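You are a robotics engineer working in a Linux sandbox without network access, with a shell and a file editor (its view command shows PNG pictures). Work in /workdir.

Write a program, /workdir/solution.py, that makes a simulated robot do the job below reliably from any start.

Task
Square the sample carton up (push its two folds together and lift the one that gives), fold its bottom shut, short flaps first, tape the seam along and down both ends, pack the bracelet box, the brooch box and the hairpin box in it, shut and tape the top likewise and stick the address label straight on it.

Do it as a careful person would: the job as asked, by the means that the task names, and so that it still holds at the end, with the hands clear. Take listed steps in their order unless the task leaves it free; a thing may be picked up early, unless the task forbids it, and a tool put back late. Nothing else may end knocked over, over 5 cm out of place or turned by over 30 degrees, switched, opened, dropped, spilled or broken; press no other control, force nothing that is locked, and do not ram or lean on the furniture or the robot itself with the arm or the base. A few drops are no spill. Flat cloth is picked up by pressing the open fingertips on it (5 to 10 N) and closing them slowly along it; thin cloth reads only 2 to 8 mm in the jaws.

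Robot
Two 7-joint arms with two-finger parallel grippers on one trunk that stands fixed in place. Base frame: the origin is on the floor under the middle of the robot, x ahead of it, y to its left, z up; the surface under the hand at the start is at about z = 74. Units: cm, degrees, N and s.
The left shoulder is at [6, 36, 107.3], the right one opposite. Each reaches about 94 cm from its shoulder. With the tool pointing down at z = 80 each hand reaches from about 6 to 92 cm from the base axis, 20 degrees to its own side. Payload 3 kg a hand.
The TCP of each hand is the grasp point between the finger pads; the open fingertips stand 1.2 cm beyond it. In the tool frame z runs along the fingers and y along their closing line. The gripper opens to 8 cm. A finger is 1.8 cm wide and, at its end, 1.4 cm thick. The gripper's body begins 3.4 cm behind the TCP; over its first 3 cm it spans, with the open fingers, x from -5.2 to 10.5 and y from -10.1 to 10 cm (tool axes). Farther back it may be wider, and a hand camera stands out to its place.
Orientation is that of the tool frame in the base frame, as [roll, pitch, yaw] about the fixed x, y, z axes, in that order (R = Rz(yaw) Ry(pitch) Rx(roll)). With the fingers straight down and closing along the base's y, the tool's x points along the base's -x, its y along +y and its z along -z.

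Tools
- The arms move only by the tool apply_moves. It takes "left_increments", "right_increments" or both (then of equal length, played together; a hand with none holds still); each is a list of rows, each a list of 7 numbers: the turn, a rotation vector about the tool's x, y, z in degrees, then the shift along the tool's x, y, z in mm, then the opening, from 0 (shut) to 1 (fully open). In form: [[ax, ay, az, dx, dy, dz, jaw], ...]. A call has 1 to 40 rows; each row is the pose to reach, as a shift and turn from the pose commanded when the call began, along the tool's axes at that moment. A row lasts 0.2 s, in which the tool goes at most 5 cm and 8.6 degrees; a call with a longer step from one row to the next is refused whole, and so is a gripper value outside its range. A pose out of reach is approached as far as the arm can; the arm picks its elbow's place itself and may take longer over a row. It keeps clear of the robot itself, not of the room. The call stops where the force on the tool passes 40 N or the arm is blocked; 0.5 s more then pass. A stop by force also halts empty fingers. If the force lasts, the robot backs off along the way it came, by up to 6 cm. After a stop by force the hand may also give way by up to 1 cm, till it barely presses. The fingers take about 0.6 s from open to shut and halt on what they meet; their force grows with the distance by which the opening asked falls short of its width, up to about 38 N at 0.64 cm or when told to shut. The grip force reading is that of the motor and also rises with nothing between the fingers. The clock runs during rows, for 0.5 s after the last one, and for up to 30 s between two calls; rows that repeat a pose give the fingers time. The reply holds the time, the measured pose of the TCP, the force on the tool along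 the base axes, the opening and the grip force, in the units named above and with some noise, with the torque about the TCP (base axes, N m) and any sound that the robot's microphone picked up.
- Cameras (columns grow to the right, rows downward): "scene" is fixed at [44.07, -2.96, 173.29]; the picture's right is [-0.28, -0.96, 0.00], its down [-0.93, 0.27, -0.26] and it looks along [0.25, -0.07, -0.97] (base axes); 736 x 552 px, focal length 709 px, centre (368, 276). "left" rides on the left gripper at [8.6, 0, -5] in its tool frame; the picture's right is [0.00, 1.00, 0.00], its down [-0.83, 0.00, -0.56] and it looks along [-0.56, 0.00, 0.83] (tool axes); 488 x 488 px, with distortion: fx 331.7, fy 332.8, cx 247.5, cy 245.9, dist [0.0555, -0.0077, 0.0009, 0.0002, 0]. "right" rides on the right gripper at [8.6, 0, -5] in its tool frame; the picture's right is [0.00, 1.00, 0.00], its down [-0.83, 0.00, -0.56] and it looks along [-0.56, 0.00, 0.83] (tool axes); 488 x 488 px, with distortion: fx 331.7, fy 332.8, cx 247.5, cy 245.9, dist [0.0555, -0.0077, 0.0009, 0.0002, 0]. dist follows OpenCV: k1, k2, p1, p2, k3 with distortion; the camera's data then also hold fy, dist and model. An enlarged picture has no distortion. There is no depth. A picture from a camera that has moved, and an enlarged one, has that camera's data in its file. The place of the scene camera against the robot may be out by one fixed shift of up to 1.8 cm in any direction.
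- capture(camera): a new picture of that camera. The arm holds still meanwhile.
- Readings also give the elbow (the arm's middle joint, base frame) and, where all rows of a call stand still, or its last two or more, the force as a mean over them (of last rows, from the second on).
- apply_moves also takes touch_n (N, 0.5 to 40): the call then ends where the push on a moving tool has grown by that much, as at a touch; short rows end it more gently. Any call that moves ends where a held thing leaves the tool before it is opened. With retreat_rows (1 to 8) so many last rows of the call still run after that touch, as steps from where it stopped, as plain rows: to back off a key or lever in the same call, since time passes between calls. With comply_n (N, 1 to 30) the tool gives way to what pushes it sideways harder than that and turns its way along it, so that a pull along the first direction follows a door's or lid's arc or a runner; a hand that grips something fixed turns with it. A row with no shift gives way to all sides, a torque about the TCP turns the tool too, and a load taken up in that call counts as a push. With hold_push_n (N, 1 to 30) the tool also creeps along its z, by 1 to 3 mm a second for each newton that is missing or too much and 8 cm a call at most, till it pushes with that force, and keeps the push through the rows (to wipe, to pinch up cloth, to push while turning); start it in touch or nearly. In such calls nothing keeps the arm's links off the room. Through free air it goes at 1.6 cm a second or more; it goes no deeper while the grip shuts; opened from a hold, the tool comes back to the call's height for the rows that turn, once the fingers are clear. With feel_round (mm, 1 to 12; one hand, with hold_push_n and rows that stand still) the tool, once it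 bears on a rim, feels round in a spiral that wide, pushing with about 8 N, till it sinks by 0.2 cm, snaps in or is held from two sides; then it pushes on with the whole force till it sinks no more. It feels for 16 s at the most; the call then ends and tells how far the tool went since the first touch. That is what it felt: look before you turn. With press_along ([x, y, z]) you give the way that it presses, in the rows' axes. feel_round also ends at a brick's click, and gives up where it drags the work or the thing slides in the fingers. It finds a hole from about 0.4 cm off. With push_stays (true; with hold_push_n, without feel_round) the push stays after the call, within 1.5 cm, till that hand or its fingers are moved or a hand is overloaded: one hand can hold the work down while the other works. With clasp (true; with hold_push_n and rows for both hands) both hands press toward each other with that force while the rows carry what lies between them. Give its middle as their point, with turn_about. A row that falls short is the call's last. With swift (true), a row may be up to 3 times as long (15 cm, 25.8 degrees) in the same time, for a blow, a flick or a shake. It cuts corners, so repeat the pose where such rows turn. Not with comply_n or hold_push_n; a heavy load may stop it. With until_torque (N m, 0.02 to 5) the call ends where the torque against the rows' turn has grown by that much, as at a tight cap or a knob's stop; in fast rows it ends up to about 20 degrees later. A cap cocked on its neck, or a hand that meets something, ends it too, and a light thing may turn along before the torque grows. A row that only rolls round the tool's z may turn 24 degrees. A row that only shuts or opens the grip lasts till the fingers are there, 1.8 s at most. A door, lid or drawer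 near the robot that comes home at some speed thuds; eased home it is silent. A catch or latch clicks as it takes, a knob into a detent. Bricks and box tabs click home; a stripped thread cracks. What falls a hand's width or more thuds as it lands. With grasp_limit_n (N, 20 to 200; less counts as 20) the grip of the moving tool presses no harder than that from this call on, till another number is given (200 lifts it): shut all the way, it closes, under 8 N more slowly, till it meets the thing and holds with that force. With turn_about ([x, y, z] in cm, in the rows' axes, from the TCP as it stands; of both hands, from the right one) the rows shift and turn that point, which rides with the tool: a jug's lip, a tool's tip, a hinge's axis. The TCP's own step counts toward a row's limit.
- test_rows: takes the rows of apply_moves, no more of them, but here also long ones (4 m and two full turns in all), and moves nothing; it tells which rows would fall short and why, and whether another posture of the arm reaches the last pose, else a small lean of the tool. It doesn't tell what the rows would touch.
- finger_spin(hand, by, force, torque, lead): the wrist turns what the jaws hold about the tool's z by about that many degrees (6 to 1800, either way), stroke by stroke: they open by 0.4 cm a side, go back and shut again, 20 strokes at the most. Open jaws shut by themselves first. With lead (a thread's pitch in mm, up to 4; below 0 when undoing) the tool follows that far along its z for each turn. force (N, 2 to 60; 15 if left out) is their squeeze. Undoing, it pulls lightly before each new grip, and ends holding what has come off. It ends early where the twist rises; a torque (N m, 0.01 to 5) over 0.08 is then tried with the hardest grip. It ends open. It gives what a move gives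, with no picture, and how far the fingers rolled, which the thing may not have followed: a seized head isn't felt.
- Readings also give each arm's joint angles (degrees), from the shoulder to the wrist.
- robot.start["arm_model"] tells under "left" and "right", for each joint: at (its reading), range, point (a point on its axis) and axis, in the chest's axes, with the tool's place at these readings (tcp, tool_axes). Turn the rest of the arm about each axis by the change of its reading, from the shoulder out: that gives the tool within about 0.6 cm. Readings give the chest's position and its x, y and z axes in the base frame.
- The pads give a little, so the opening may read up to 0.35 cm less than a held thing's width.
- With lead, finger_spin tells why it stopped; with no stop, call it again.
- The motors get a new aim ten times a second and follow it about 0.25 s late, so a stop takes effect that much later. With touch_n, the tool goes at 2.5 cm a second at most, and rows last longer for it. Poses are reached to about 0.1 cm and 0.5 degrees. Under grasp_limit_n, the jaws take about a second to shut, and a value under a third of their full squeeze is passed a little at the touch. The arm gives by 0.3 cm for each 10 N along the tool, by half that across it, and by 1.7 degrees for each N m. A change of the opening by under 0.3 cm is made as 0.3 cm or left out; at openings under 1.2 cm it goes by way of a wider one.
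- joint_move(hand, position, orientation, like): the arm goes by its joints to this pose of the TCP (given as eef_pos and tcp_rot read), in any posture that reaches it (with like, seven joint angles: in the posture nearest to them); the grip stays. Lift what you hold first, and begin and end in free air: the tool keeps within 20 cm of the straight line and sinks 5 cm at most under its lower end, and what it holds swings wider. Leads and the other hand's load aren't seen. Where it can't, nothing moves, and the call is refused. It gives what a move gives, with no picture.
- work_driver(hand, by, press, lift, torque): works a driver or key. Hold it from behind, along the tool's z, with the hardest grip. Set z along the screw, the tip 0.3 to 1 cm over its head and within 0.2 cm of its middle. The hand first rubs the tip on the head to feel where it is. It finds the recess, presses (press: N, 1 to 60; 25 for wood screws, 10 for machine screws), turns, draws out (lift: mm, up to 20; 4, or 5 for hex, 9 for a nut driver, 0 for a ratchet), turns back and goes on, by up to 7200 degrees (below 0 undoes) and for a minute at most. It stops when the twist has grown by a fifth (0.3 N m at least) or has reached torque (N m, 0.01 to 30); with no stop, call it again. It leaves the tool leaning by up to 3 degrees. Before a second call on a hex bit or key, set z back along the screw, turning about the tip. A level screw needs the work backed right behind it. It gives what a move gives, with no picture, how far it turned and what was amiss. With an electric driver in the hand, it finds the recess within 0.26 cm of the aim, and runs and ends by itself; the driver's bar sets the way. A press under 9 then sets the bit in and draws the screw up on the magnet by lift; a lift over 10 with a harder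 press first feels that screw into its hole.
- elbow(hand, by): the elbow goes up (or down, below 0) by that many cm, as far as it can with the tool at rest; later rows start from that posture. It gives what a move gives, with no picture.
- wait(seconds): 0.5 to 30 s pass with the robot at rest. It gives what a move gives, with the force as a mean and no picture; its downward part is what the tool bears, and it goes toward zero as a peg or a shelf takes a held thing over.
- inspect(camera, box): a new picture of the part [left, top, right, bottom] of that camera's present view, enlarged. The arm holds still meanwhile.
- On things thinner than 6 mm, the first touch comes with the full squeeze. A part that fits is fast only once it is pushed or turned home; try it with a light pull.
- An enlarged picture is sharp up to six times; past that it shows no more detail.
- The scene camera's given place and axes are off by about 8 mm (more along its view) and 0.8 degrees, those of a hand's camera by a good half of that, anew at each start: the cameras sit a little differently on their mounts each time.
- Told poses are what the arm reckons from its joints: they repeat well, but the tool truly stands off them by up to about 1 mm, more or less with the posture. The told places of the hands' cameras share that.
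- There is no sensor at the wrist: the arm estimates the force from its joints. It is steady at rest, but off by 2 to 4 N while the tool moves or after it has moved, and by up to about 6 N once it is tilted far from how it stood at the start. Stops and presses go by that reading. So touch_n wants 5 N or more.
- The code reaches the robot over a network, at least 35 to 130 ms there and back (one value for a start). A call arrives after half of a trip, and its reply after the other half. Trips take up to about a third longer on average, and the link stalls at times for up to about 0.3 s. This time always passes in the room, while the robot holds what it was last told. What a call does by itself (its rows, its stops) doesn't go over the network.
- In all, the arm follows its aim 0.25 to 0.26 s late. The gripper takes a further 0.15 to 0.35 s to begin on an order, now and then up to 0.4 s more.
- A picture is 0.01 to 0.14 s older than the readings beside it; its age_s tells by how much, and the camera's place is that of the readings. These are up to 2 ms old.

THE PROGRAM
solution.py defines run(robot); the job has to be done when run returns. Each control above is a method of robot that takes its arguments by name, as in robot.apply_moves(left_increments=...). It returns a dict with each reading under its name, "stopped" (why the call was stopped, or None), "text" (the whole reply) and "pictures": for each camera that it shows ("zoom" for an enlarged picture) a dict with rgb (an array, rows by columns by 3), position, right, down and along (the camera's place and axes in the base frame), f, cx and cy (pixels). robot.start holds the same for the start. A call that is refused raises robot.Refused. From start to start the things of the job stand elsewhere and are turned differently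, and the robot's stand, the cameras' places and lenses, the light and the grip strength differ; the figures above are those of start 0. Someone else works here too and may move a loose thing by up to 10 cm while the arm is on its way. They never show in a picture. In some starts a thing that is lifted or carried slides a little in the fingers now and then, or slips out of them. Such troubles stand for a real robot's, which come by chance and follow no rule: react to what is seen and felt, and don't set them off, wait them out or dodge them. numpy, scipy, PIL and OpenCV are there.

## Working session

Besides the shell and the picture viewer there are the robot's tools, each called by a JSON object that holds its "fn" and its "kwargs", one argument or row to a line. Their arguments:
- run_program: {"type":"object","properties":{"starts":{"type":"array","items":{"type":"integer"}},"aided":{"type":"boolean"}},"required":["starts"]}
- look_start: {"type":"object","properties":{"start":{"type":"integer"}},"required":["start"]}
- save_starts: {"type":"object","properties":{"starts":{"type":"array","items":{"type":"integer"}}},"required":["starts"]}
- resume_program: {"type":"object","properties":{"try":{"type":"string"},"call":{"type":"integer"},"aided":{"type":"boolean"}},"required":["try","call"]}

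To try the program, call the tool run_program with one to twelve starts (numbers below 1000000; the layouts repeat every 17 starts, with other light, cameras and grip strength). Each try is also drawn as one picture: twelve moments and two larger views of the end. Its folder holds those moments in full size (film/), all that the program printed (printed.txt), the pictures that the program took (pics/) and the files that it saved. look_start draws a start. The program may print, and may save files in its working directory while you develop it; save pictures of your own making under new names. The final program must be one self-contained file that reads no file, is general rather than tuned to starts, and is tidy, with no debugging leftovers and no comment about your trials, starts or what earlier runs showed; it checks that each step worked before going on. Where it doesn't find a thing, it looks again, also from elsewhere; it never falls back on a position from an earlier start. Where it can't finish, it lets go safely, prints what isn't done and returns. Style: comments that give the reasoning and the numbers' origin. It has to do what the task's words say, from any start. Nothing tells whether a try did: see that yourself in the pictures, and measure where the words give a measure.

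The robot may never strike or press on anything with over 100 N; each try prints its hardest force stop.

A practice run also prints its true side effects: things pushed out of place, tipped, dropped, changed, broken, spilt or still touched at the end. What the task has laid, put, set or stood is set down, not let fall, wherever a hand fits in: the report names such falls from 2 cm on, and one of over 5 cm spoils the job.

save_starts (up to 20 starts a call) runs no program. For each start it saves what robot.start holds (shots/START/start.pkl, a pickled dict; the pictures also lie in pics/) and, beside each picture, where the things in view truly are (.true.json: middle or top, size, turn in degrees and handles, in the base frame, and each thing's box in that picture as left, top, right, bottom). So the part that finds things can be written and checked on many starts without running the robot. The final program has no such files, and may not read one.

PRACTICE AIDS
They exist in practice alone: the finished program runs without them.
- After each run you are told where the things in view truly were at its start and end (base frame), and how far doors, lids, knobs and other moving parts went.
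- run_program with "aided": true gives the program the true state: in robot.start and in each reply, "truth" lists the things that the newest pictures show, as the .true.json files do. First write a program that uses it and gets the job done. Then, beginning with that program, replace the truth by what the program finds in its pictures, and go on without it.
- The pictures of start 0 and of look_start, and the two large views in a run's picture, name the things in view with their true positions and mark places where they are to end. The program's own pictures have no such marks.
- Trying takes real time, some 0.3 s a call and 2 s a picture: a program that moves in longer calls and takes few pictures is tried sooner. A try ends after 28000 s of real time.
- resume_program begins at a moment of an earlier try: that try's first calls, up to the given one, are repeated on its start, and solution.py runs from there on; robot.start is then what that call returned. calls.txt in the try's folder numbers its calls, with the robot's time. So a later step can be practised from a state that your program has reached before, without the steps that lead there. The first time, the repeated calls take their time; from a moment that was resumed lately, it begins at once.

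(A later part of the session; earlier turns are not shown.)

View /workdir/view/tab.jpg

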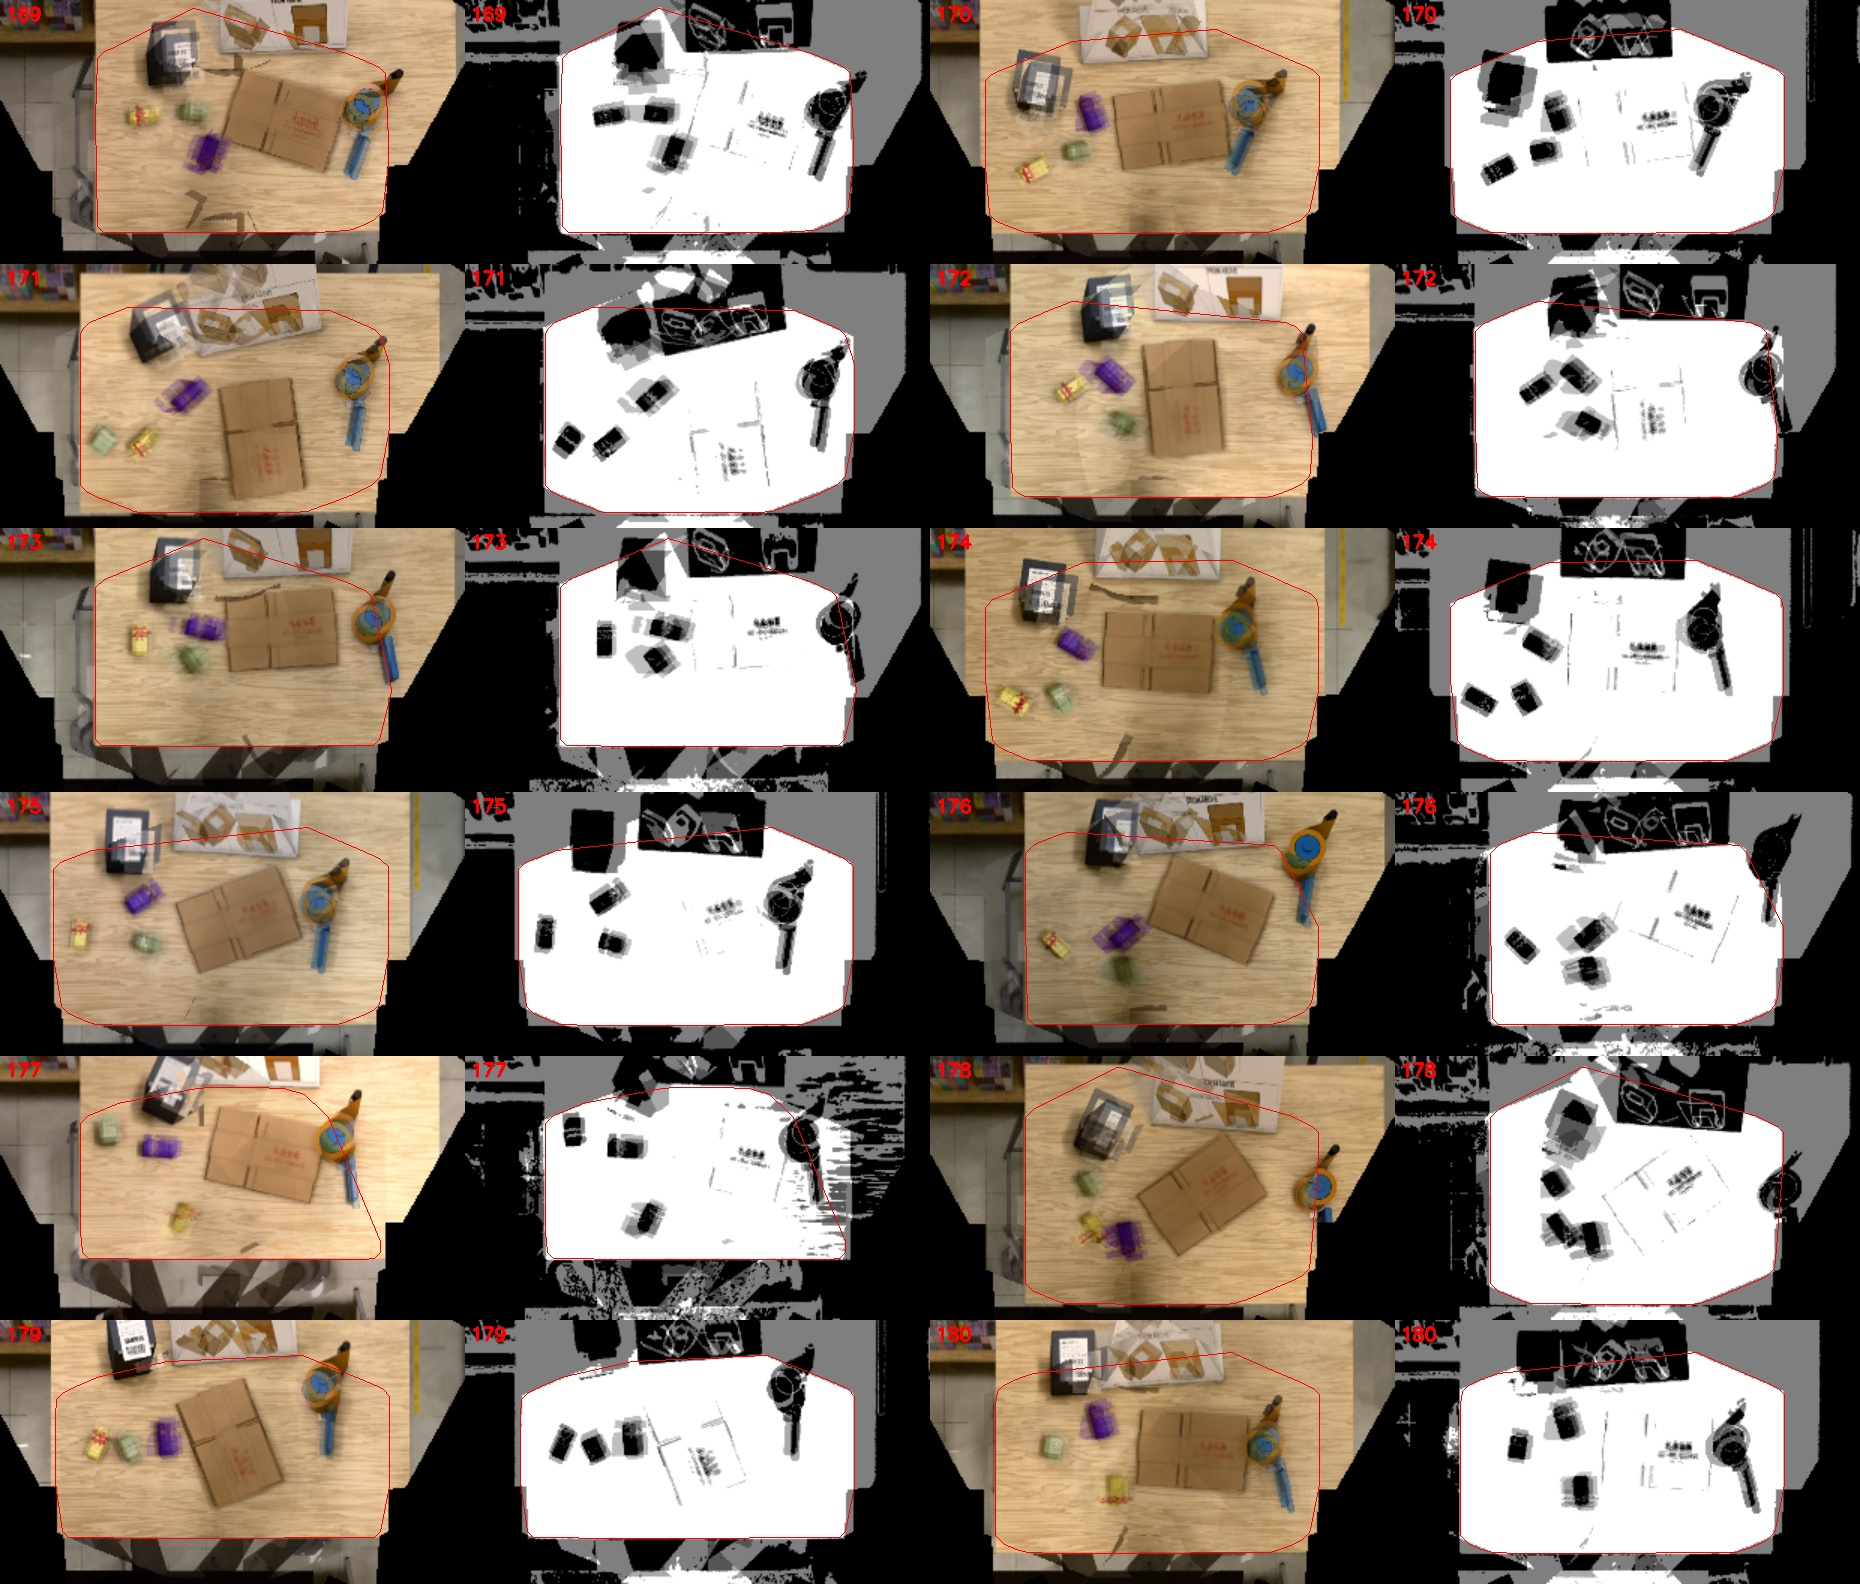

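```bash
cd /workdir; sed -n 330,700p src/d_job.py
```

```text
        if name not in self.packed:
            raise Snag(f'the {name} box is not in the carton')

    def next_box(self):
        return next(name for name in self.PACKING if name not in self.packed)

    def note_packed(self, views):
        name = self.next_box()
        if any(self.eyes.shows_inside(name, view, self.carton) for view in views):
            self.packed.append(name)
            del self.boxes[name]

    # ------------------------------------------------------------ setting the carton up

    def drag_way(self):
        """Poses of the flat carton on a way to its place that passes gun, feeder and leaflet."""
        k = self.carton
        start, change = vec(*k.c[:2], k.heading), vec(*(self.flat_place - k.c)[:2], wrap(-90 - k.heading))
        things = np.vstack([self.gun.place(GUN.strokes()[0]), self.label.place(FED_LABEL.strokes()[0]),
                            self.leaflet.place(np.linspace(-21 * Y, 21 * Y, 22))])

        def way(via):
            shares = np.vstack([np.linspace((0, 0, 0), via, 5), np.linspace(via, (1, 1, 1), 5)[1:]])
            return [lying_at((x, y, 0), heading) for x, y, heading in start + shares * change]

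        def merit(via):
            room = min(clearance(things, [patch(pose.p, pose.heading, 37, 24.6) for pose in way(via)]), 1.5)
            return room - 0.1 * np.linalg.norm(np.subtract(via, 0.5))
        return way(max(itertools.product((0, 0.5, 1, 1.2), (0, 0.5, 1), (0, 0.5, 1)), key=merit))

    def drag_flat(self):
        """Slide the flat carton, under two fingertips, to where both hands reach its folds."""
        arms = self.arms
        arms.park('left')
        for attempt in range(7):
            k = self.carton
            arms.hop({'right': Pose(k.c - 6 * X + 104 * Z, upright(-X), OPEN)}, 104)
            k = self.carton = self.eyes.carton(self.eyes.look('right'), k)
            if self.lies_in_place(1.5, 4) or self.boxes_in_the_way():
                return
            # The wrist takes 70 degrees in one go, half of them to either side.
            way = [pose for pose in self.drag_way() if abs(wrap(pose.heading - k.heading)) < 71]
            turn = wrap(way[-1].heading - k.heading)
            touch = Pose(3 * X + (k.height + TIP) * Z, upright(-direction(-turn / 2 - k.heading)))
            self.slide('right', [pose @ touch for pose in way], TABLE + 1.2)
            self.carton = replace(k, c=way[-1].p, heading=way[-1].heading)
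        raise Snag('the flat carton does not follow the fingers')

    def lies_in_place(self, distance, angle):
        k = self.carton
        return np.linalg.norm(k.c - self.flat_place) < distance and abs(wrap(k.heading + 90)) < angle

    def open_tube(self):
        """Push the two folds together and lift the right one, which gives, until the creases have taken a set."""
        arms = self.arms
        self.view_carton()
        if not self.lies_in_place(2.5, 7):
            return
        k = self.carton
        h, R = k.a, upright(-k.a)
        # The left fingertips reach down to the table; the right ones meet only the upper layer's edge.
        def beside(distance, up=0):
            return {'right': Pose(k.c + distance * h + (76 + up) * Z, R, 4.8),
                    'left': Pose(k.c - distance * h + (75.25 + up) * Z, R, 4.8)}
        arms.hop(beside(21.3, 4), 100)
        arms.move(beside(21.3, 0.8), step=1)
        arms.move(beside(21.3), step=0.15)
        if not arms.move(beside(18), step=0.3, touch_n=8):
            raise Snag('the folds are not between the hands')
        fold = level(arms.pose('left').p + arms.pose('right').p) / 2 - 18.5 * h + TABLE * Z

        # A TCP is 0.8 cm from the fold that it touches; 0.8 cm further in, the hands push with 20 N.
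        def right(angle, squeeze, up):
            corner = fold + 22 * h + CARD * Z + 15 * (cosd(angle) * h + sind(angle) * Z)
            return Pose(corner + (0.8 - squeeze + CARD * sind(angle)) * h + up * Z, R)

        def left(angle, squeeze, lean):
            back = CARD * sind(angle) + 0.8 * cosd(lean) + 0.9 * sind(lean) - squeeze
            return Pose(fold - back * h + (0.05 + TIP * cosd(lean) + 0.6 * sind(lean)) * Z, tool(h, lean, -h))
        # The wall's angle, the squeeze, the left hand's lean away from the rising wall, the right TCP over its fold.
        arc = ((2, .8, 0, 1.12), (6, .8, 0, 1.12), (14, .8, 0, 1.1), (22, .4, 0, 1.0), (35, .25, 5, .7),
               (45, .25, 12, .5), (55, .25, 20, .3), (68, .25, 21, .3))
        for part, step in ((arc[:1], 0.3), (arc[1:], 0.6)):
            arms.move({'right': [right(angle, squeeze, up) for angle, squeeze, _, up in part],
                       'left': [left(angle, squeeze, lean) for angle, squeeze, lean, _ in part]},
                      step=step, turn=2, settle=2)
        arms.go('right', [right(angle, -0.3, 1) for angle in (55, 45, 35, 25)] + [right(20, -2, 1)], step=0.7)
        arms.move({'left': arms.aim['left'] + (10 * Z - 2 * h), 'right': arms.aim['right'] + 10 * Z})
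        self.carton = replace(k, c=level(fold) + 18 * h, skew=20)
        self.view_carton('skew')
        if self.carton.skew < 10:
            raise Snag('the carton has not opened')

    def stand_tube(self):
        """Take the upper bottom flap by its edge; the tube then hangs bottom up and is stood on its top flaps."""
        arms, k = self.arms, self.carton
        e = k.n
        # 1 cm right of the tube's middle, so that it hangs level.
        edge = k.c + 1 * k.a - (WALL / 2 + FLAP) * e + (k.height + 0.8) * Z

        def at(inward, z, lean, gap):
            return Pose(level(edge) + inward * e + z * Z, tool(e, lean, -k.a), gap)
        arms.park('right', high=104)
        arms.hop({'left': at(-2, edge[2], 45, OPEN)}, 100)
        arms.go('left', at(3.3, edge[2], 45, OPEN), step=1)
        arms.go('left', [at(3.3, 84, 55, 4), at(3.0, 87, 60, 1.6)], step=1, turn=3)
        arms.grip('left', 0)
        if not 0.05 < arms.width('left') < 0.8:
            raise Snag('the flap is not between the fingers')
        a, n, skew = direction(self.SEAM), direction(self.SEAM + 90), 28
        goal = Pose(self.work_place + WIDE / 2 * n - 6 * a, upright(-a))
        standing = Carton(self.work_place + WIDE / 2 * (n - direction(self.SEAM + skew)), self.SEAM, 'bottom up', skew)
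        self.next_carton, self.put_down = standing, functools.partial(self.lower, 'left')
        arms.go('left', [at(8, 97, 30, None), goal.at_height(101)], step=2, turn=4)
        self.lower('left')
        arms.grip('left', 2)
        arms.shift('left', 7 * Z)
        self.carton = standing
        self.view_carton('skew')

    def lower(self, *hands):
        """Bring the held carton straight down until it stands."""
        arms, self.put_down = self.arms, None
        drop = min(arms.aim[hand].p[2] for hand in hands) - TABLE - 4
        arms.move({hand: arms.aim[hand] + (-drop * Z) for hand in hands}, step=0.3, touch_n=6)

    def push_short_flap(self, hand, k, aside):
        """Fold a bottom short flap in with open jaws, then stay behind its wall as a fence."""
        m = k.inward(hand)
        hinge = k.c - 11 * m + k.rim * Z

        def at(inward, up, lean):
            return Pose(hinge + aside * k.n + inward * m + up * Z, tool(m, lean, -Z), OPEN)
        self.arms.go(hand, [at(-1.8, -0.5, 48), at(-1.8, 4, 52), at(0.8, 3.6, 62), at(2, 2, 63), at(2, 0.6, 55),
                            at(2, 0.2, 52), at(1.8, -0.3, 48)], step=0.7, turn=3)
        self.arms.wait(4)
        self.arms.go(hand, [at(1.5, 3.5, 50), at(-3, 3, 50), at(-3, -2, 50), at(-1.8, -2, 50)], step=1.5)

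    def square_up(self):
        """The right hand holds the far wall by its flap, the left swings the end wall square and a little past.

        The tube would spring back; the first short flap, once it is in, keeps it square.
        """
        arms, was = self.arms, self.carton
        a, n = was.a, was.n
        k = replace(was, c=was.c + WIDE / 2 * (direction(was.heading + was.skew) - n), skew=90)
        pinch = Pose(k.c + WIDE / 2 * n + 2 * a + (k.height - 1.7) * Z, tool(-a, 25, Z), 2.4)

        def wall(angle, off=0):
            along, normal = -direction(k.heading + angle), direction(k.heading + angle - 90)
            corner = k.c + 7.5 * n - 11 * a
            return Pose(corner + 7.2 * along - (1.8 + off) * normal + (k.rim - 2.2) * Z, tool(normal, 45, -Z), OPEN)
        arms.hop({'left': wall(was.skew, 3.5).at_height(108), 'right': pinch + (5 * Z + 2 * a)}, 110,
                 {'left': self.ELBOW_IN})
        arms.go('right', pinch, step=1)
        arms.grip('right', 0)
        if not 0.05 < arms.width('right') < 0.8:
            raise Snag('the far flap is not between the fingers')
        arms.go('left', wall(was.skew, 3.5))
        arms.go('left', [wall(angle) for angle in np.linspace(was.skew, 108, 9)], step=1, turn=3)
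        arms.wait(6)
        arms.go('left', [wall(100), wall(90)], step=1, turn=3)
        self.push_short_flap('left', k, 0.4)
        arms.grip('right', 2.4)
        arms.hop({'right': Pose(k.c + 14.5 * a + k.rim * Z, tool(-a, 48, -Z), OPEN)}, 110)
        self.push_short_flap('right', k, 0)
        arms.move({hand: arms.aim[hand] + (-3 * k.inward(hand)) for hand in HANDS})
        self.carton = replace(k, skew=87.4).folded(left=65, right=65)
        self.view_carton(*SHORT_FLAPS)

    def stands_in_place(self):
        return np.linalg.norm(self.carton.c - self.work_place) < 2.5 and abs(wrap(self.carton.heading - self.SEAM)) < 6

    def way_to_workplace(self):
        """The standing carton at stations on its way there. It turns by no more than a wrist takes in one go."""
        k = self.carton
        shift, turn = self.work_place - k.c, np.clip(wrap(self.SEAM - k.heading), -70, 70)
        return [replace(k, c=k.c + t * shift, heading=k.heading + t * turn) for t in np.linspace(0, 1, 9)]

    def carton_holds(self, k):
        """The hand's poses for pressing on the taped top, or else for pinching a flap that stands upright."""
        if k.stage in self.taped:
            return [Pose(k.c + (k.rim + TIP) * Z, upright(k.inward(side)), OPEN) for side in k.flaps]
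        return [Pose(k.on_flap(side, angle, 5.7, 0), upright(np.cross(up, k.inward(side))), 3)
                for side, angle in k.flaps.items() if abs(angle) < 20 for up in (Z, -Z)]

    def slide_carton(self):
        """Slide the standing carton back to the workplace. Creasing does that too, where one hand finds no hold."""
        self.view_carton()
        arms, k, stations, others = self.arms, self.carton, self.way_to_workplace(), self.solids(but='carton')
        options = list(itertools.product(HANDS, zip(*map(self.carton_holds, stations))))
        if not options:
            self.crease_short_flaps()
            return
        hand, way = self.pick(options, lambda option: min(
            3, *(self.room_for(option[0], pose, others) for pose in option[1])))
        arms.park(OTHER[hand])
        arms.hop({hand: way[0] + 5 * Z}, k.rim + 18)
        self.next_carton = stations[-1]
        if k.stage in self.taped:
            self.slide(hand, way, k.rim + CARD / 2)
        else:
            arms.go(hand, way[0], step=1)
            arms.grip(hand, 0)
            arms.go(hand, [pose.opened(0) for pose in way], step=1, turn=3, settle=2)
            arms.grip(hand, way[0].gap)
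        self.carton = stations[-1]
        self.view_carton()

    # ------------------------------------------------------------ flaps

    def crease_short_flaps(self):
        """Fold both short flaps so far past level that they rest there.

        A crease keeps about two thirds of the angle that it is held at for some seconds. Each hand
        straddles an end wall and closes its inner finger on it, with the flap in between. The top flaps
        come from farther back and lack the walls' friction, so they are pressed closer.
        """
        arms, stations = self.arms, self.way_to_workplace()
        k = self.carton
        closest = 1.3 if k.stage == 'bottom up' else 1.0

        def both(k, inner, up, gap=OPEN):
            poses = {}
            for hand in ('right', 'left'):
                m = k.inward(hand)
                # The cameras are on the near side, turned outward a little to clear each other.
                camera = -k.n * cosd(12) - m * sind(12)
                poses[hand] = Pose(k.c + (inner - gap / 2 - 11) * m + (k.rim + up) * Z, tool(m, 8, camera), gap)
            return poses

        def follow(*points, **options):
            arms.together([both(k, *point) for point in points], **options)
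        if min(k.flaps[side] for side in SHORT_FLAPS) < 40:
            arms.hop(both(k, -2.8, 4.2), k.rim + 20)
            follow((-0.5, 4.0), (1.4, 3.4), (2.4, 2.0), step=0.8)
        else:
            arms.hop(both(k, 2.4, 6), k.rim + 20)
        follow((2.4, -2.2), step=0.8, settle=2)
        pinch = closest, -2.2, 2 * closest + 0.6
        with contextlib.suppress(Slip):     # the robot takes a flap that slides along a finger for a thing lost
            follow((1.3, -2.2, 3.2), pinch, step=0.8, settle=3)
        follow(pinch, step=0.8, settle=3)
        if not self.stands_in_place():
            k = self.next_carton = stations[-1]
            arms.together([both(station, *pinch) for station in stations], step=1, turn=3)
        arms.wait(8)
        follow((2.3, -2.2), step=1, settle=5)
        follow((2.3, 6), step=1, settle=3)
        self.carton = k.folded(left=100, right=100)
        self.view_carton(*SHORT_FLAPS)
        if min(self.carton.flaps[side] for side in SHORT_FLAPS) < 86:
            raise Snag('a short flap has sprung back')
        self.creased.add(k.stage)

    def spread_long_flaps(self):
        """Bend the long flaps outward, far past where they should rest, to make room for a hand."""
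        arms = self.arms
        k = self.carton

        def both(angle, lean, inward=0, up=0):
            poses = {}
            # Leaning keeps the arms apart. The right one leans less: its wrist would come into line with the forearm.
            for hand, side, share in (('right', 'near', 0.6), ('left', 'far', 1)):
                m = k.inward(side)
                point = k.on_flap(side, angle, 5.5, 1) + (inward + 0.18) * m + up * Z
                poses[hand] = tip_at(point, tool(m, share * lean, -m), 0.9, OPEN)
            return poses
        arms.hop(both(0, 25, 2, 4), 107)
        arms.together([both(0, 25, 2)] + [both(*step) for step in (
            (0, 25), (-20, 25), (-40, 25), (-60, 15), (-80, 8), (-100, 0), (-115, 0), (-130, 0))], step=0.8, settle=2)
        arms.move(both(-60, 0, 0, 4))
        self.carton = k.folded(near=-75, far=-75)
        self.view_carton(*LONG_FLAPS)

    @staticmethod
    def behind_flap(k, side, angle, along, out=4.8):
        """Open jaws on the outside of a long flap. They may grip too well to slide, so they follow its arc.

        While the flaps point outward the fingers stand nearly upright: leaning, they would wedge the carton up.
        """
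        m = k.inward(side)
        lean = float(np.interp(angle, (-10, 10, 90), (4, 25, 38)))
        R = tool(m, lean, -Z)
        if angle < -lean:       # the flap's edge lies on the fingers' sides
            point = k.on_flap(side, angle, FLAP, -1) + (FLAP - out) * R[:, 2]
        else:
            point = k.on_flap(side, angle, out, -1)
        return tip_at(point + along * k.a, R, float(np.interp(angle + lean, (70, 110), (-0.9, 0.9))), OPEN)

    def shut_long_flaps(self):
        """Shut both long flaps, one under each hand, then hold both down with the left hand alone."""
        arms, k = self.arms, self.carton
        sides = {'right': 'near', 'left': 'far'}

        def at(hand, angle):
            return self.behind_flap(k, sides[hand], angle, 5.5 if hand == 'right' else 0)
        # Both hands meet their flaps at once and end at once, so that their pushes on the carton cancel.
        ways = {hand: [at(hand, angle) for angle in np.linspace(k.flaps[side] - 5, 90, 13)]
                for hand, side in sides.items()}
        arms.hop({hand: way[0] + (-2.5 * k.inward(sides[hand])) for hand, way in ways.items()}, k.rim + 18)
        # A short flap that stands too high would jam them, and would then have to be creased again.
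        self.creased.discard(k.stage)
        arms.move(ways, step=0.6, settle=2)
        self.creased.add(k.stage)
        self.carton = k.folded(near=40, far=40)
        arms.move({hand: way[-1] + (-0.45 * Z) for hand, way in ways.items()}, step=0.3)
        arms.wait(8)

        # The left hand lets its flap rise and comes back from the left end, a finger on either side of the seam.
        def straddle(angle):
            return tip_at(k.on_flap('far', angle, 6, -1) - 8 * k.a - 1.7 * k.n, tool(k.a, 20, -k.a), 0.9, 3.4)
        back = [at('left', angle) for angle in (75, 60, 45, 30, 15)]
        arms.go('left', back + [back[-1] + (6 * Z + k.n)], step=1.5)
        arms.hop({'left': straddle(10).at_height(k.rim + 18)}, k.rim + 18)
        seen = self.eyes.carton(self.eyes.look('left'), k.folded(near=90, far=40))
        if np.linalg.norm(seen.c - k.c) > 1.5 or abs(seen.heading - k.heading) > 5:
            raise Snag('the carton has slid away under the hands')
        arms.go('left', straddle(10) + 3 * Z, step=4.5)
        arms.go('left', [straddle(angle) for angle in (10, 25, 40, 55, 70, 80, 90)], step=0.8)
        arms.shift('left', -0.6 * Z, step=0.3, settle=2)
        arms.go('right', [arms.aim['right'] + 1.5 * Z, arms.aim['right'] + (8 * Z - 5 * k.n)])
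        self.carton, self.next_carton = k.folded(near=90, far=90), self.carton
        self.view_carton(hands=['right'], apart=18)

    # ------------------------------------------------------------ the tape gun

    def gun_ready(self):
        """Whether the gun lies so that the right hand can take it for taping."""
        gun = self.gun
        return (on_its_plate(gun) and abs(gun.heading) < 40 and gun.p[0] > 40 and gun.p[1] < -44
                and self.arms.spare_reach('right', gun @ gun_grip()) > 0)

    def gun_in_place(self):
        return np.linalg.norm(self.gun.p - self.gun_home.p) < 2.5 and angle_between(self.gun.R, self.gun_home.R) < 10

    def grasp_handle(self, grip):
        """Look at the gun from above, again if it has moved, and shut the jaws on its handle."""
        arms = self.arms
        for attempt in range(4):
            arms.go('right', arms.within_reach('right', self.gun @ grip + 11 * Z), settle=2)
            was, self.gun = self.gun, self.eyes.gun(self.eyes.look('right'), self.gun)
            pose = self.gun @ grip
            if np.linalg.norm(self.gun.p - was.p) < 1.5:
                arms.go('right', pose + 4.5 * Z)
                if not arms.go('right', pose + 1.1 * Z, step=0.5, touch_n=8):
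                    break
        else:
            raise Snag("the fingers do not get down beside the gun's handle")
        arms.go('right', pose, step=0.3)
        arms.grip('right', 0, grasp_limit_n=200)
        if not 1.7 < arms.width('right') < 3.6:       # it measures 2.2 by 3.1
            raise Snag("the gun's handle is not between the fingers")

    def take_gun(self):
        # Leaning 2 degrees more and 0.2 cm deeper than it will hold it, the hand presses on the handle's tail.
        grip = Pose(vec(5.3, 0, -0.15), tool(X, 29, X), 4.8)
        pose = self.gun @ grip
        # Elbow out and wrist turned over: from the usual posture the last joint would not go far enough.
        bearing = heading_of(pose.p - SHOULDER['right'])
        posture = [bearing - 50, 45, 38, 120, -90, 10, bearing - 120 - self.gun.heading]
        self.arms.hop({'right': pose + 18 * Z}, 104, {'right': posture})
        self.grasp_handle(grip)
        self.gun_home = self.gun_home or self.gun

    def gun_way(self, gun, grip):
        """The hand's way, in three legs, from just over a lying gun to upright beyond the carton's right end.

        The gun is heavy and might slip, so it stays 4.5 cm over the table, just enough to pass a gift box.
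        It is drawn back from the leaflet before it swings round.
        """
```

```bash
cd /workdir; sed -n 700,1200p src/d_job.py
```

```text
        """
        k, start = self.carton, (gun @ grip).p
        stations = [(*start[:2], gun.heading, 0), (min(start[0], 57), max(start[1], -68), gun.heading, 27),
                    (58, -52, k.heading - 45, 35), (*(k.c + 25 * k.a)[:2], k.heading - 90, 90)]

        def pose(x, y, heading, pitch):
            R = turned(Z, heading) @ turned(Y, pitch)
            return Pose(vec(x, y, TABLE + 4.5 + (R @ (grip.p - NOSE_TIP))[2]), R @ grip.R)
        return [[pose(*values) for values in np.linspace(a, b, 6)] for a, b in itertools.pairwise(stations)]

    def carry_gun(self, legs):
        for leg in legs:
            self.arms.lower_elbow('right', 112)
            self.arms.go('right', leg)

    def lay_gun(self, grip, legs):
        """Take the held gun along a way and lay it down where it was first taken from."""
        arms, pose = self.arms, self.gun_home @ grip
        self.put_down = None
        self.carry_gun(legs)
        arms.go('right', pose + 1.5 * Z)
        arms.go('right', pose + (-1 * Z), step=0.3, touch_n=5)
        arms.grip('right', 4.8)
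        arms.go('right', pose.opened(4.8) + 18 * Z, settle=2)
        self.gun = self.eyes.gun(self.eyes.look('right'), self.gun_home)

    def put_gun_back(self):
        self.arms.park('left')
        self.take_gun()
        self.arms.shift('right', 4.5 * Z, step=1.5)
        self.lay_gun(gun_grip(), [[self.gun_home @ gun_grip() + 4.5 * Z]])

    def tail_grips(self, gun):
        """The ways to take a gun by the tail of its handle, each after the room that it leaves."""
        u, tail = unit(level(gun.R[:, 0])), gun.place(TAIL)
        tail[2] = max(tail[2], TABLE + TIP + 0.5)
        others, own = self.solids(but='gun'), [(gun @ pose, size) for pose, size in (HANDLE, GUN_BODY)]
        for lean, side in itertools.product((10, 0, 20, -10, 30, -25, 40), (-1, 1)):
            pose = Pose(tail, tool(u, lean, side * u), 4.8)
            hand = self.arms.outline('right', pose)
            over_table = hand[:, 2].min() - TABLE
            room = min(self.room_for('right', pose, others), 2 * clearance(hand, own), 6 * over_table, 2.5)
            yield room - abs(lean - 10) / 100, pose

    def gun_room(self, gun):
        return max(map(first, self.tail_grips(gun)))

    def free_gun(self):
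        """Slide a fallen gun by its roll toward the open part of the table.

        On edge it would only rock, so it is first tipped onto a side, onto the plate if there is room.
        """
        gun, blocks = self.gun, self.solids(but='gun')
        roll, w = gun.place(ROLL), gun.R[:, 2]
        top = roll + min(2.4 / max(abs(w[2]), 0.01), 5.35 / max(np.linalg.norm(level(w)), 0.01)) * Z

        def tipping(shift):
            landing = ring(level(roll + shift) + GUN_LEVEL * Z, 5.35)
            return min(clearance(landing, blocks), self.eyes.margin(landing).min() - 3, 1) - 0.1 * shift @ w

        def sliding(shift):
            passing = min(clearance((gun + t * shift).place(GUN_OUTLINE), blocks) for t in (0.3, 0.6, 1))
            return (self.gun_room(gun + shift) + 2 * min(passing, 0.5) + min(self.eyes.margin(roll + shift) - 12, 0)
                    - 0.1 * np.linalg.norm(level(gun.p + shift) - (58, -55, 0)))
        if abs(w[2]) < 0.5:
            # The fingertips rise a little with the roll's rim as it tips.
            shift = self.pick([8 * side * unit(level(w)) + 0.6 * Z for side in (1, -1)], tipping)
        else:
            shift = self.pick([d * direction(heading) for d in (7, 14) for heading in range(0, 360, 20)], sliding)
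        self.nudge(top, shift, blocks + [(gun @ HANDLE[0], HANDLE[1])])
        self.take_stock(1)

    def right_gun(self):
        """Hang a fallen gun from the tail of its handle and lay it down again, plate down, where it can be taken."""
        arms, gun, blocks = self.arms, self.gun, self.solids(but='gun')
        _, pose = self.pick(self.tail_grips(gun), first)
        arms.give_way('left', pose.p)
        arms.hop({'right': pose + 14 * Z}, max(104, self.carton.height + 14))
        self.grasp_handle(gun.inverse() @ pose)
        length = NOSE_TIP[0] - TAIL[0] + 0.7      # it creeps a little in the jaws
        # It can only swing about the jaws' closing line. That settles on which side the camera must end.
        on_edge, closing = arms.width('right') > 2.65, gun.R.T @ pose.R[:, 1]
        facing = np.sign(closing[2] if on_edge else -closing[1])
        ahead = direction(0 if facing < 0 else -20)       # so the last joint has room
        camera = facing * ahead

        def rising(nose, angle, lean):
            """The hand holds the tail of a gun that stands on its nose, at this angle from the vertical."""
            back, up = length * sind(angle), length * cosd(angle) - NOSE_TIP[2] * sind(angle)
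            return Pose(level(nose) - back * ahead + (TABLE + up) * Z, tool(ahead, lean, camera))
        # The jaws' friction lifts the nose when it is still 20 to 40 degrees short of hanging straight.
        # The hand leans by the first figure, so that the gun hangs nearly straight once the hand is upright.
        held, u = arms.aim['right'], unit(level(gun.R[:, 0]))
        leaning = Pose(held.p + 8 * Z, tool(u, 20, level(held.R[:, 0])))
        arms.go('right', arms.column('right', held, leaning.p[2])
                + arms.column('right', leaning, max(gun.place(ROLLER)[2], TABLE + 3) + length), step=1)
        nose = max((vec(76, y, 0) for y in (-58, -66, -50, -74)),
                   key=lambda nose: min(3, clearance(nose + TABLE * Z + spots(-14 * X, 34, 20), blocks)))
        hanging = spots(0 * X, 16, 16, 4) + length * Z
        arms.carry('right', rising(nose - 8 * ahead, 0, 0) + 3 * Z, hanging, blocks)
        # Leaning the hand brings the nose ahead on whichever side it hung. On the arc that follows, the
        # nose comes down at the same spot whatever its angle.
        arms.go('right', [rising(nose, 0, 40) + 2 * Z] + [
            rising(nose, angle, np.interp(angle, (25, 55), (40, 12))) for angle in range(0, 91, 10)], step=1.5)
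        laid = arms.aim['right']
        if on_edge:
            # Taken across the plate, it now stands on its roller. Past 20 degrees it tips onto the plate.
            arms.go('right', Pose(laid.p + 1.5 * Z + 3 * np.cross(Z, ahead), turned(ahead, -35) @ laid.R), turn=3)
        arms.grip('right', OPEN)
        arms.go('right', [arms.aim['right'] + (-5 * arms.aim['right'].R[:, 2]),
                          laid.opened(OPEN) + (16 * Z + 8 * ahead)], settle=2)
        self.gun = self.eyes.gun(self.eyes.look('right'), lying_at(
            nose - (length + TAIL[0]) * ahead + GUN_LEVEL * Z, heading_of(ahead)))

    # ------------------------------------------------------------ taping

    def check_tape(self):
        """Where the tape has not taken, the seam is taped again, twice at the most."""
        stage = self.carton.stage
        gaps = self.tape_gaps[stage] = self.eyes.tape_gaps(self.view_carton(), self.carton)
        self.tries[stage] += 1
        if gaps and self.tries[stage] < 3:
            self.taped.remove(stage)
            del self.tape_gaps[stage]
            self.next_carton = self.carton.folded(near=40, far=40)
            raise Snag('there is no tape ' + ' or '.join(gaps))

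    def tape_seam(self):
        """Roll the tape up the right end wall, along the seam and down the left end wall, and cut it there."""
        self.shut_long_flaps()
        arms, eyes, k = self.arms, self.eyes, self.carton
        top, grip = k.rim + 0.2, gun_grip()
        self.next_carton = k.folded(near=40, far=40)

        def roller(s, up, lean=0):
            """The roller's axle s along the way from the middle and `up` over the top; the gun leans forward."""
            R = turned(-k.n, lean) @ np.column_stack([-Z, k.a, -k.n])
            return Pose(k.c - s * k.a + (top + up) * Z - R @ ROLLER, R) @ grip

        def way_back():
            """Clear of the carton, over its top if need be, and home by the legs that the gun has come."""
            held = arms.aim['right'] @ grip.inverse()
            legs = [leg[::-1] for leg in self.gun_way(self.gun_home, grip)[::-1]]
            s = (k.c - held.place(ROLLER)) @ k.a
            if held.p[1] < -44:
                return legs[2 if held.heading > -45 else 1:]
            if s < -11:
                return [[roller(-19, -3)]] + legs
            return [[roller(s + 3, 3.5, 30), roller(0, 3.5), roller(-19, 3.5)]] + legs
        self.take_gun()
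        self.put_down = lambda: self.lay_gun(grip, way_back())
        arms.shift('right', 4.5 * Z, step=1.5)
        self.carry_gun(self.gun_way(self.gun, grip))
        arms.go('right', roller(-16, 0.8), settle=3)
        facing, own = eyes.look(*HANDS)
        turn = eyes.gun_turn(facing, own.tool)
        grip = gun_grip(eyes.gun_slide(own, turn), turn)
        # The tape reaches 4.3 cm down each end wall; the two strips would meet at 5.
        arms.go('right', roller(-15, -4.3, -10))
        # The axle is 12.55 from the middle when the roller touches an end wall; the rest is pressure. Sideways
        # the gun yields in the jaws at about 5 N, so the way leads ever deeper to keep that force up.
        arms.go('right', [roller(-13.2, -4.3, -10), roller(-11.1, -4.3, -10)], step=0.4, settle=2)
        arms.go('right', roller(-10.4, -0.7, -10), step=0.4, settle=1)
        # The roller would catch on the flaps' edge: it passes 0.5 cm over it and then comes down.
        arms.go('right', [roller(-12.2, -0.3, -5), roller(-12.2, 0.8), roller(-11.6, 1.8), roller(-10.6, 1.8)],
                step=0.4)
        arms.go('right', roller(-10.6, 1.0), step=0.3, settle=2)
        arms.go('right', roller(-2, 1.0), step=0.7)

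        # The tape now holds the flaps. The left hand clears the way and steadies the carton from the far side.
        hold = Pose(k.c - 2 * k.a + 6.3 * k.n + (top + 1.5) * Z, tool(-k.n, 35, -Z), 4.8)
        arms.go('left', [arms.aim['left'] + 6 * Z,
                         replace(arms.aim['left'], p=k.c - 16 * k.a + 14 * k.n + (top + 12) * Z)])
        arms.swing('left', hold + (6 * Z + 3 * k.n), [-20, 60, 50, 80, 20, 90, -110])
        arms.go('left', hold + 1 * Z)
        arms.go('left', hold + (-1 * Z), step=0.4, settle=2)
        grip = gun_grip(eyes.gun_slide(*eyes.look('right'), turn), turn)
        # The blade trails the roller: the gun leans forward to keep it off the wall, and back again to cut.
        # Leaning, it yields in the jaws: the roller must go well past the edge, and runs 1.3 cm lower on the wall.
        arms.go('right', [roller(3, 1, 20), roller(9, 1, 50)], step=1, turn=3)
        arms.go('right', [roller(11.5, 1, 55), roller(13.4, 0.8, 62), roller(13.2, -0.6, 66), roller(11.6, -0.8, 66),
                          roller(11.2, -2, 66), roller(11, -3, 66)], step=0.4, turn=2, settle=2)
        arms.go('right', [roller(11.4, -3, 54), roller(11.5, -3, 46), roller(11.9, -3, 30)], step=0.5, turn=2, settle=2)
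        self.taped.add(k.stage)
        self.next_carton = None
        arms.go('right', roller(15, -3, 30), step=0.5)
        arms.shift('left', 8 * Z + 3 * k.n)
        self.lay_gun(grip, way_back())

    @staticmethod
    def clamp(k, z, roll=0, pitch=14, off=0):
        """Both hands' open fingertips on the end walls. Only the pads grip, and past 14 degrees they lose touch."""
        poses, axis = {}, direction(k.heading + k.skew - 90)
        pitch *= cosd(roll)     # so the wrists are raised, whichever way up the hands are
        for hand, m in (('right', -axis), ('left', axis)):
            # 0.5 cm inside the wall's face gives a clamping force of about 12 N.
            R = tool(m, 90 - pitch, Z)
            p = (0.5 - 11.36 - off - 0.9 * sind(abs(pitch))) * m - TIP * R[:, 2]
            poses[hand] = Pose(k.c + z * Z, turned(axis, roll)) @ Pose(p, R, OPEN)
        return poses

    def turn_over(self):
        """Clamp the end walls between the open hands and roll the carton over about its seam."""
        arms, k = self.arms, self.carton
        held = 84.8         # the cameras, which hang below the hands at first, just clear the table
        stood = TABLE + k.rim + CARD - held
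        turned_over = Carton(self.work_place, self.SEAM, 'upright', 180 - k.skew)
        # From these postures the last joints have room for the half turn.
        arms.hop(self.clamp(k, held + 5, 180, 26, 5), 106,
                 {'right': [9, 46, -8, 94, 56, 88, -148], 'left': [16, 24, 16, 136, 144, 41, -172]})
        arms.move(self.clamp(k, held, 180, off=2), step=1.5)
        arms.move(self.clamp(k, held, 180), step=0.5, settle=2)
        self.next_carton, self.put_down = turned_over, functools.partial(self.lower, *HANDS)
        # Its open flaps swing 13.4 cm from the line between the hands. With that line turned by 10 degrees,
        # the left wrist stays clear of its limit.
        aloft = replace(turned_over, heading=self.SEAM - 10)
        arms.together([self.clamp(k, held + 4, 180), *(self.clamp(aloft, 91, roll) for roll in range(180, -1, -30)),
                       self.clamp(turned_over, stood + 1.5)], step=2, turn=6)
        arms.move(self.clamp(turned_over, stood - 0.4), step=0.15, touch_n=6)
        z = arms.aim['right'].p[2] - 0.3
        self.put_down, self.carton = None, turned_over
        arms.together([self.clamp(turned_over, z, off=2.5), self.clamp(turned_over, z + 4, 0, 26, 4)], step=1)
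        self.view_carton()

    # ------------------------------------------------------------ label

    def label_grip(self):
        # Any flatter than 50 degrees from the vertical, the hand's body would meet the table.
        R = tool(X, 50, Y)
        return self.label @ Pose(vec(1.6 - LABEL[0] / 2, 0, 0.3) - TIP * R[:, 2], R, 3.6)

    def room_at_label(self, shift=0 * X):
        """What the shut carton, so shifted, leaves of the room that the hand needs before the label."""
        k, pose = self.carton, self.label_grip()
        hand = np.vstack([self.arms.outline('left', pose + back * self.label.R[:, 0]) for back in (0, -3, -6)])
        return clearance(hand, [(lying_at(k.c + shift + (TABLE + 5) * Z, k.heading), vec(LONG, WIDE, WALL) + CARD)])

    def make_room_at_label(self):
        """Slide the shut carton aside by as little as will do."""
        self.view_carton()
        k, others = self.carton, self.solids(but='carton')

        def merit(shift):
            outline = lying_at(k.c + shift + TABLE * Z, k.heading).place(spots(0 * X, LONG, WIDE))
            return min(self.room_at_label(shift), self.eyes.margin(outline).min() + 2, clearance(outline, others), 3)
        shift = max((d * direction(heading) for d in range(3, 22, 2) for heading in range(-180, -44, 15)), key=merit)
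        self.nudge(k.c + (k.rim + CARD / 2) * Z, shift, others, OPEN)
        self.carton = replace(k, c=k.c + shift)
        self.view_carton()

    def stick_label(self):
        """Peel the label off by its overhang and lay it, far end first, along the top's far flap."""
        arms = self.arms
        arms.park('right')
        pose, u = self.label_grip(), self.label.R[:, 0]
        # With the elbow out, the wrist can hold the hand this flat.
        posture = [-heading_of(pose.p - SHOULDER['left']) - 40, 58, 48, 95, -125, 35, 12]
        arms.hop({'left': pose + (9 * Z - 6 * u)}, 102, {'left': posture})
        for attempt in range(3):
            was, self.label = self.label, self.eyes.label(self.eyes.look('left'), self.label)
            pose, u = self.label_grip(), self.label.R[:, 0]
            if self.room_at_label() < 0.5:
                return
            if np.linalg.norm(self.label.p - was.p) < 1.5:
                break
            arms.go('left', pose + (9 * Z - 6 * u), settle=2)
        arms.go('left', pose + (1 * Z - 4 * u))
        arms.go('left', pose, step=1)
        arms.grip('left', 0)
        arms.go('left', [pose.opened(0) + rise for rise in (2 * Z, 5 * Z + u, 9 * Z + 2 * u, 15 * Z + 2 * u)], step=1)
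        self.view_carton(hands=['right'], apart=22)
        k = self.carton
        middle = k.c + WIDE / 4 * k.n + (k.rim + CARD / 2) * Z

        def lay(along, up, gap=0):
            return Pose(middle + along * k.a + up * Z, tool(k.a, 50, k.n), gap)

        def dab(along, up, lean):
            return tip_at(middle + along * k.a + up * Z, tool(-k.a, lean, k.a), 0.9 * (lean > 0), 3.2)
        # Its free end hangs 7.2 cm ahead of the TCP and 8.6 cm below it.
        arms.go('left', lay(-1.7, 13))
        arms.go('left', [lay(-1.7, 8.8), lay(-2, 8.2), lay(-3.2, 6), lay(-4.4, 4), lay(-5, 2.6)], step=0.7)
        # The glue holds the lower finger too: the right hand pins the label while the left one pulls away.
        arms.go('right', [dab(8, 8, 20), dab(4, 1, 20)])
        arms.go('right', dab(4, -0.4, 20), step=0.4, settle=2)
        arms.grip('left', 1)
        arms.go('left', [lay(-6.5, 2.8, 1), lay(-8.5, 3.5, 1), lay(-12, 8, 1), lay(-14, 14, 1)], step=0.5)
        arms.park('left')
        for along in (4.6, 2.3, 0, -2.3, -4.6):
            arms.go('right', [arms.aim['right'] + 2 * Z, dab(along, 1.5, 0)])
            arms.go('right', dab(along, -0.3, 0), step=0.5, settle=3)
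        self.eyes.stuck_label(self.view_carton(), lying_at(middle, k.heading))
        self.labelled = True

    # ------------------------------------------------------------ all of it

    def next_step(self):
        """What the state of the things calls for."""
        k = self.carton
        astray = self.gun_home and not self.gun_in_place()
        if astray and not self.gun_ready():
            return self.right_gun if self.gun_room(self.gun) > 1 else self.free_gun
        if self.boxes_on_edge():
            return self.tip_box
        if k.stage in self.taped and k.stage not in self.tape_gaps:
            return self.check_tape
        # Turned more than 50 degrees from the arm's bearing, the gun cannot be taken in the posture for taping.
        if astray and ('upright' in self.taped or self.gun.heading - heading_of(self.gun.p - SHOULDER['right']) > 50):
            return self.put_gun_back
        if k.stage != 'upright' and self.boxes_in_the_way():
            return self.clear_workplace
        if k.stage == 'lying':
            if not self.lies_in_place(2.5, 7):
                return self.drag_flat
            return self.open_tube if k.skew < 10 else self.stand_tube
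        if self.labelled:
            return None
        if 'upright' in self.taped:
            return self.stick_label if self.room_at_label() > 0.5 else self.make_room_at_label
        if k.skew < 80:
            return self.square_up
        if not self.stands_in_place() and self.tries[self.slide_carton] < 6:
            return self.slide_carton
        if k.stage in self.taped:
            return self.turn_over
        if k.stage == 'upright' and self.boxes:
            return self.spread_long_flaps if max(k.flaps[side] for side in LONG_FLAPS) > -50 else self.pack
        return self.tape_seam if k.stage in self.creased else self.crease_short_flaps

    def let_go(self, trouble):
        """Set down what is still held, open the jaws, and draw the hands back and up."""
        arms = self.arms
        put_down, self.put_down = self.put_down, None
        if put_down and not isinstance(trouble, Slip):
            with contextlib.suppress(*self.troubles):
                put_down()
        for hand in HANDS:
            with contextlib.suppress(*self.troubles):
                arms.grip(hand, min(OPEN, arms.width(hand) + 2), grasp_limit_n=200)
                if arms.aim[hand].p[2] < 104:
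                    arms.shift(hand, -4 * arms.aim[hand].R[:, 2], step=1)
                    arms.rise(110, hand)
            if arms.aim[hand].p[2] < 104:
                with contextlib.suppress(*self.troubles):
                    arms.unwind(hand, 110)

    def left_undone(self):
        parts = {'shutting and taping the bottom': self.tape_gaps.get('bottom up') == [],
                 **{f'packing the {name} box': name in self.packed for name in BOXES},
                 'shutting and taping the top': self.tape_gaps.get('upright') == [],
                 'sticking the label on': self.labelled}
        return [part for part, done in parts.items() if not done]

    def work(self):
        """Work through the steps; after a setback let go, look round and go on from what is seen."""
        for setbacks in range(16):
            try:
                self.take_stock(setbacks)
                while (step := self.next_step()) and self.tries[step] < 10:
                    self.tries[step] += 1
                    step()
                return
            except self.troubles as trouble:
                print('Setback:', trouble)
                self.let_go(trouble)


def run(robot):
    job = Job(robot)
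    job.work()
    with contextlib.suppress(*job.troubles):
        job.arms.park(*HANDS)
    undone = job.left_undone()
    print('Not done: ' + ', '.join(undone) + '.' if undone else 'The carton is packed, taped and labelled.')
```

```bash
cd /workdir; ls runs/128_start194 runs/128_start194/film; cat runs/128_start194/printed.txt; grep -n -i "force\|stop" runs/128_start194/calls.txt | grep -v -i touch | head; head -5 runs/128_start194/calls.txt
```

```text
runs/128_start194:
calls.txt
film
film.png
pics
printed.txt
solution.py

runs/128_start194/film:
00_0s.png
01_49s.png
02_92s.png
03_120s.png
04_171s.png
05_247s.png
06_343s.png
07_471s.png
08_654s.png
09_780s.png
10_914s.png
11_1059s.png
Setback: stopped in row 6 (right hand): the force on the tool passed its limit at 47 N (the readings are from after the stop); the commanded pose is now the measured one
The carton is packed, taped and labelled.
1 1.2 s apply_moves
2 2.8 s joint_move
3 4.4 s joint_move
4 5.2 s apply_moves
5 5.3 s capture
```

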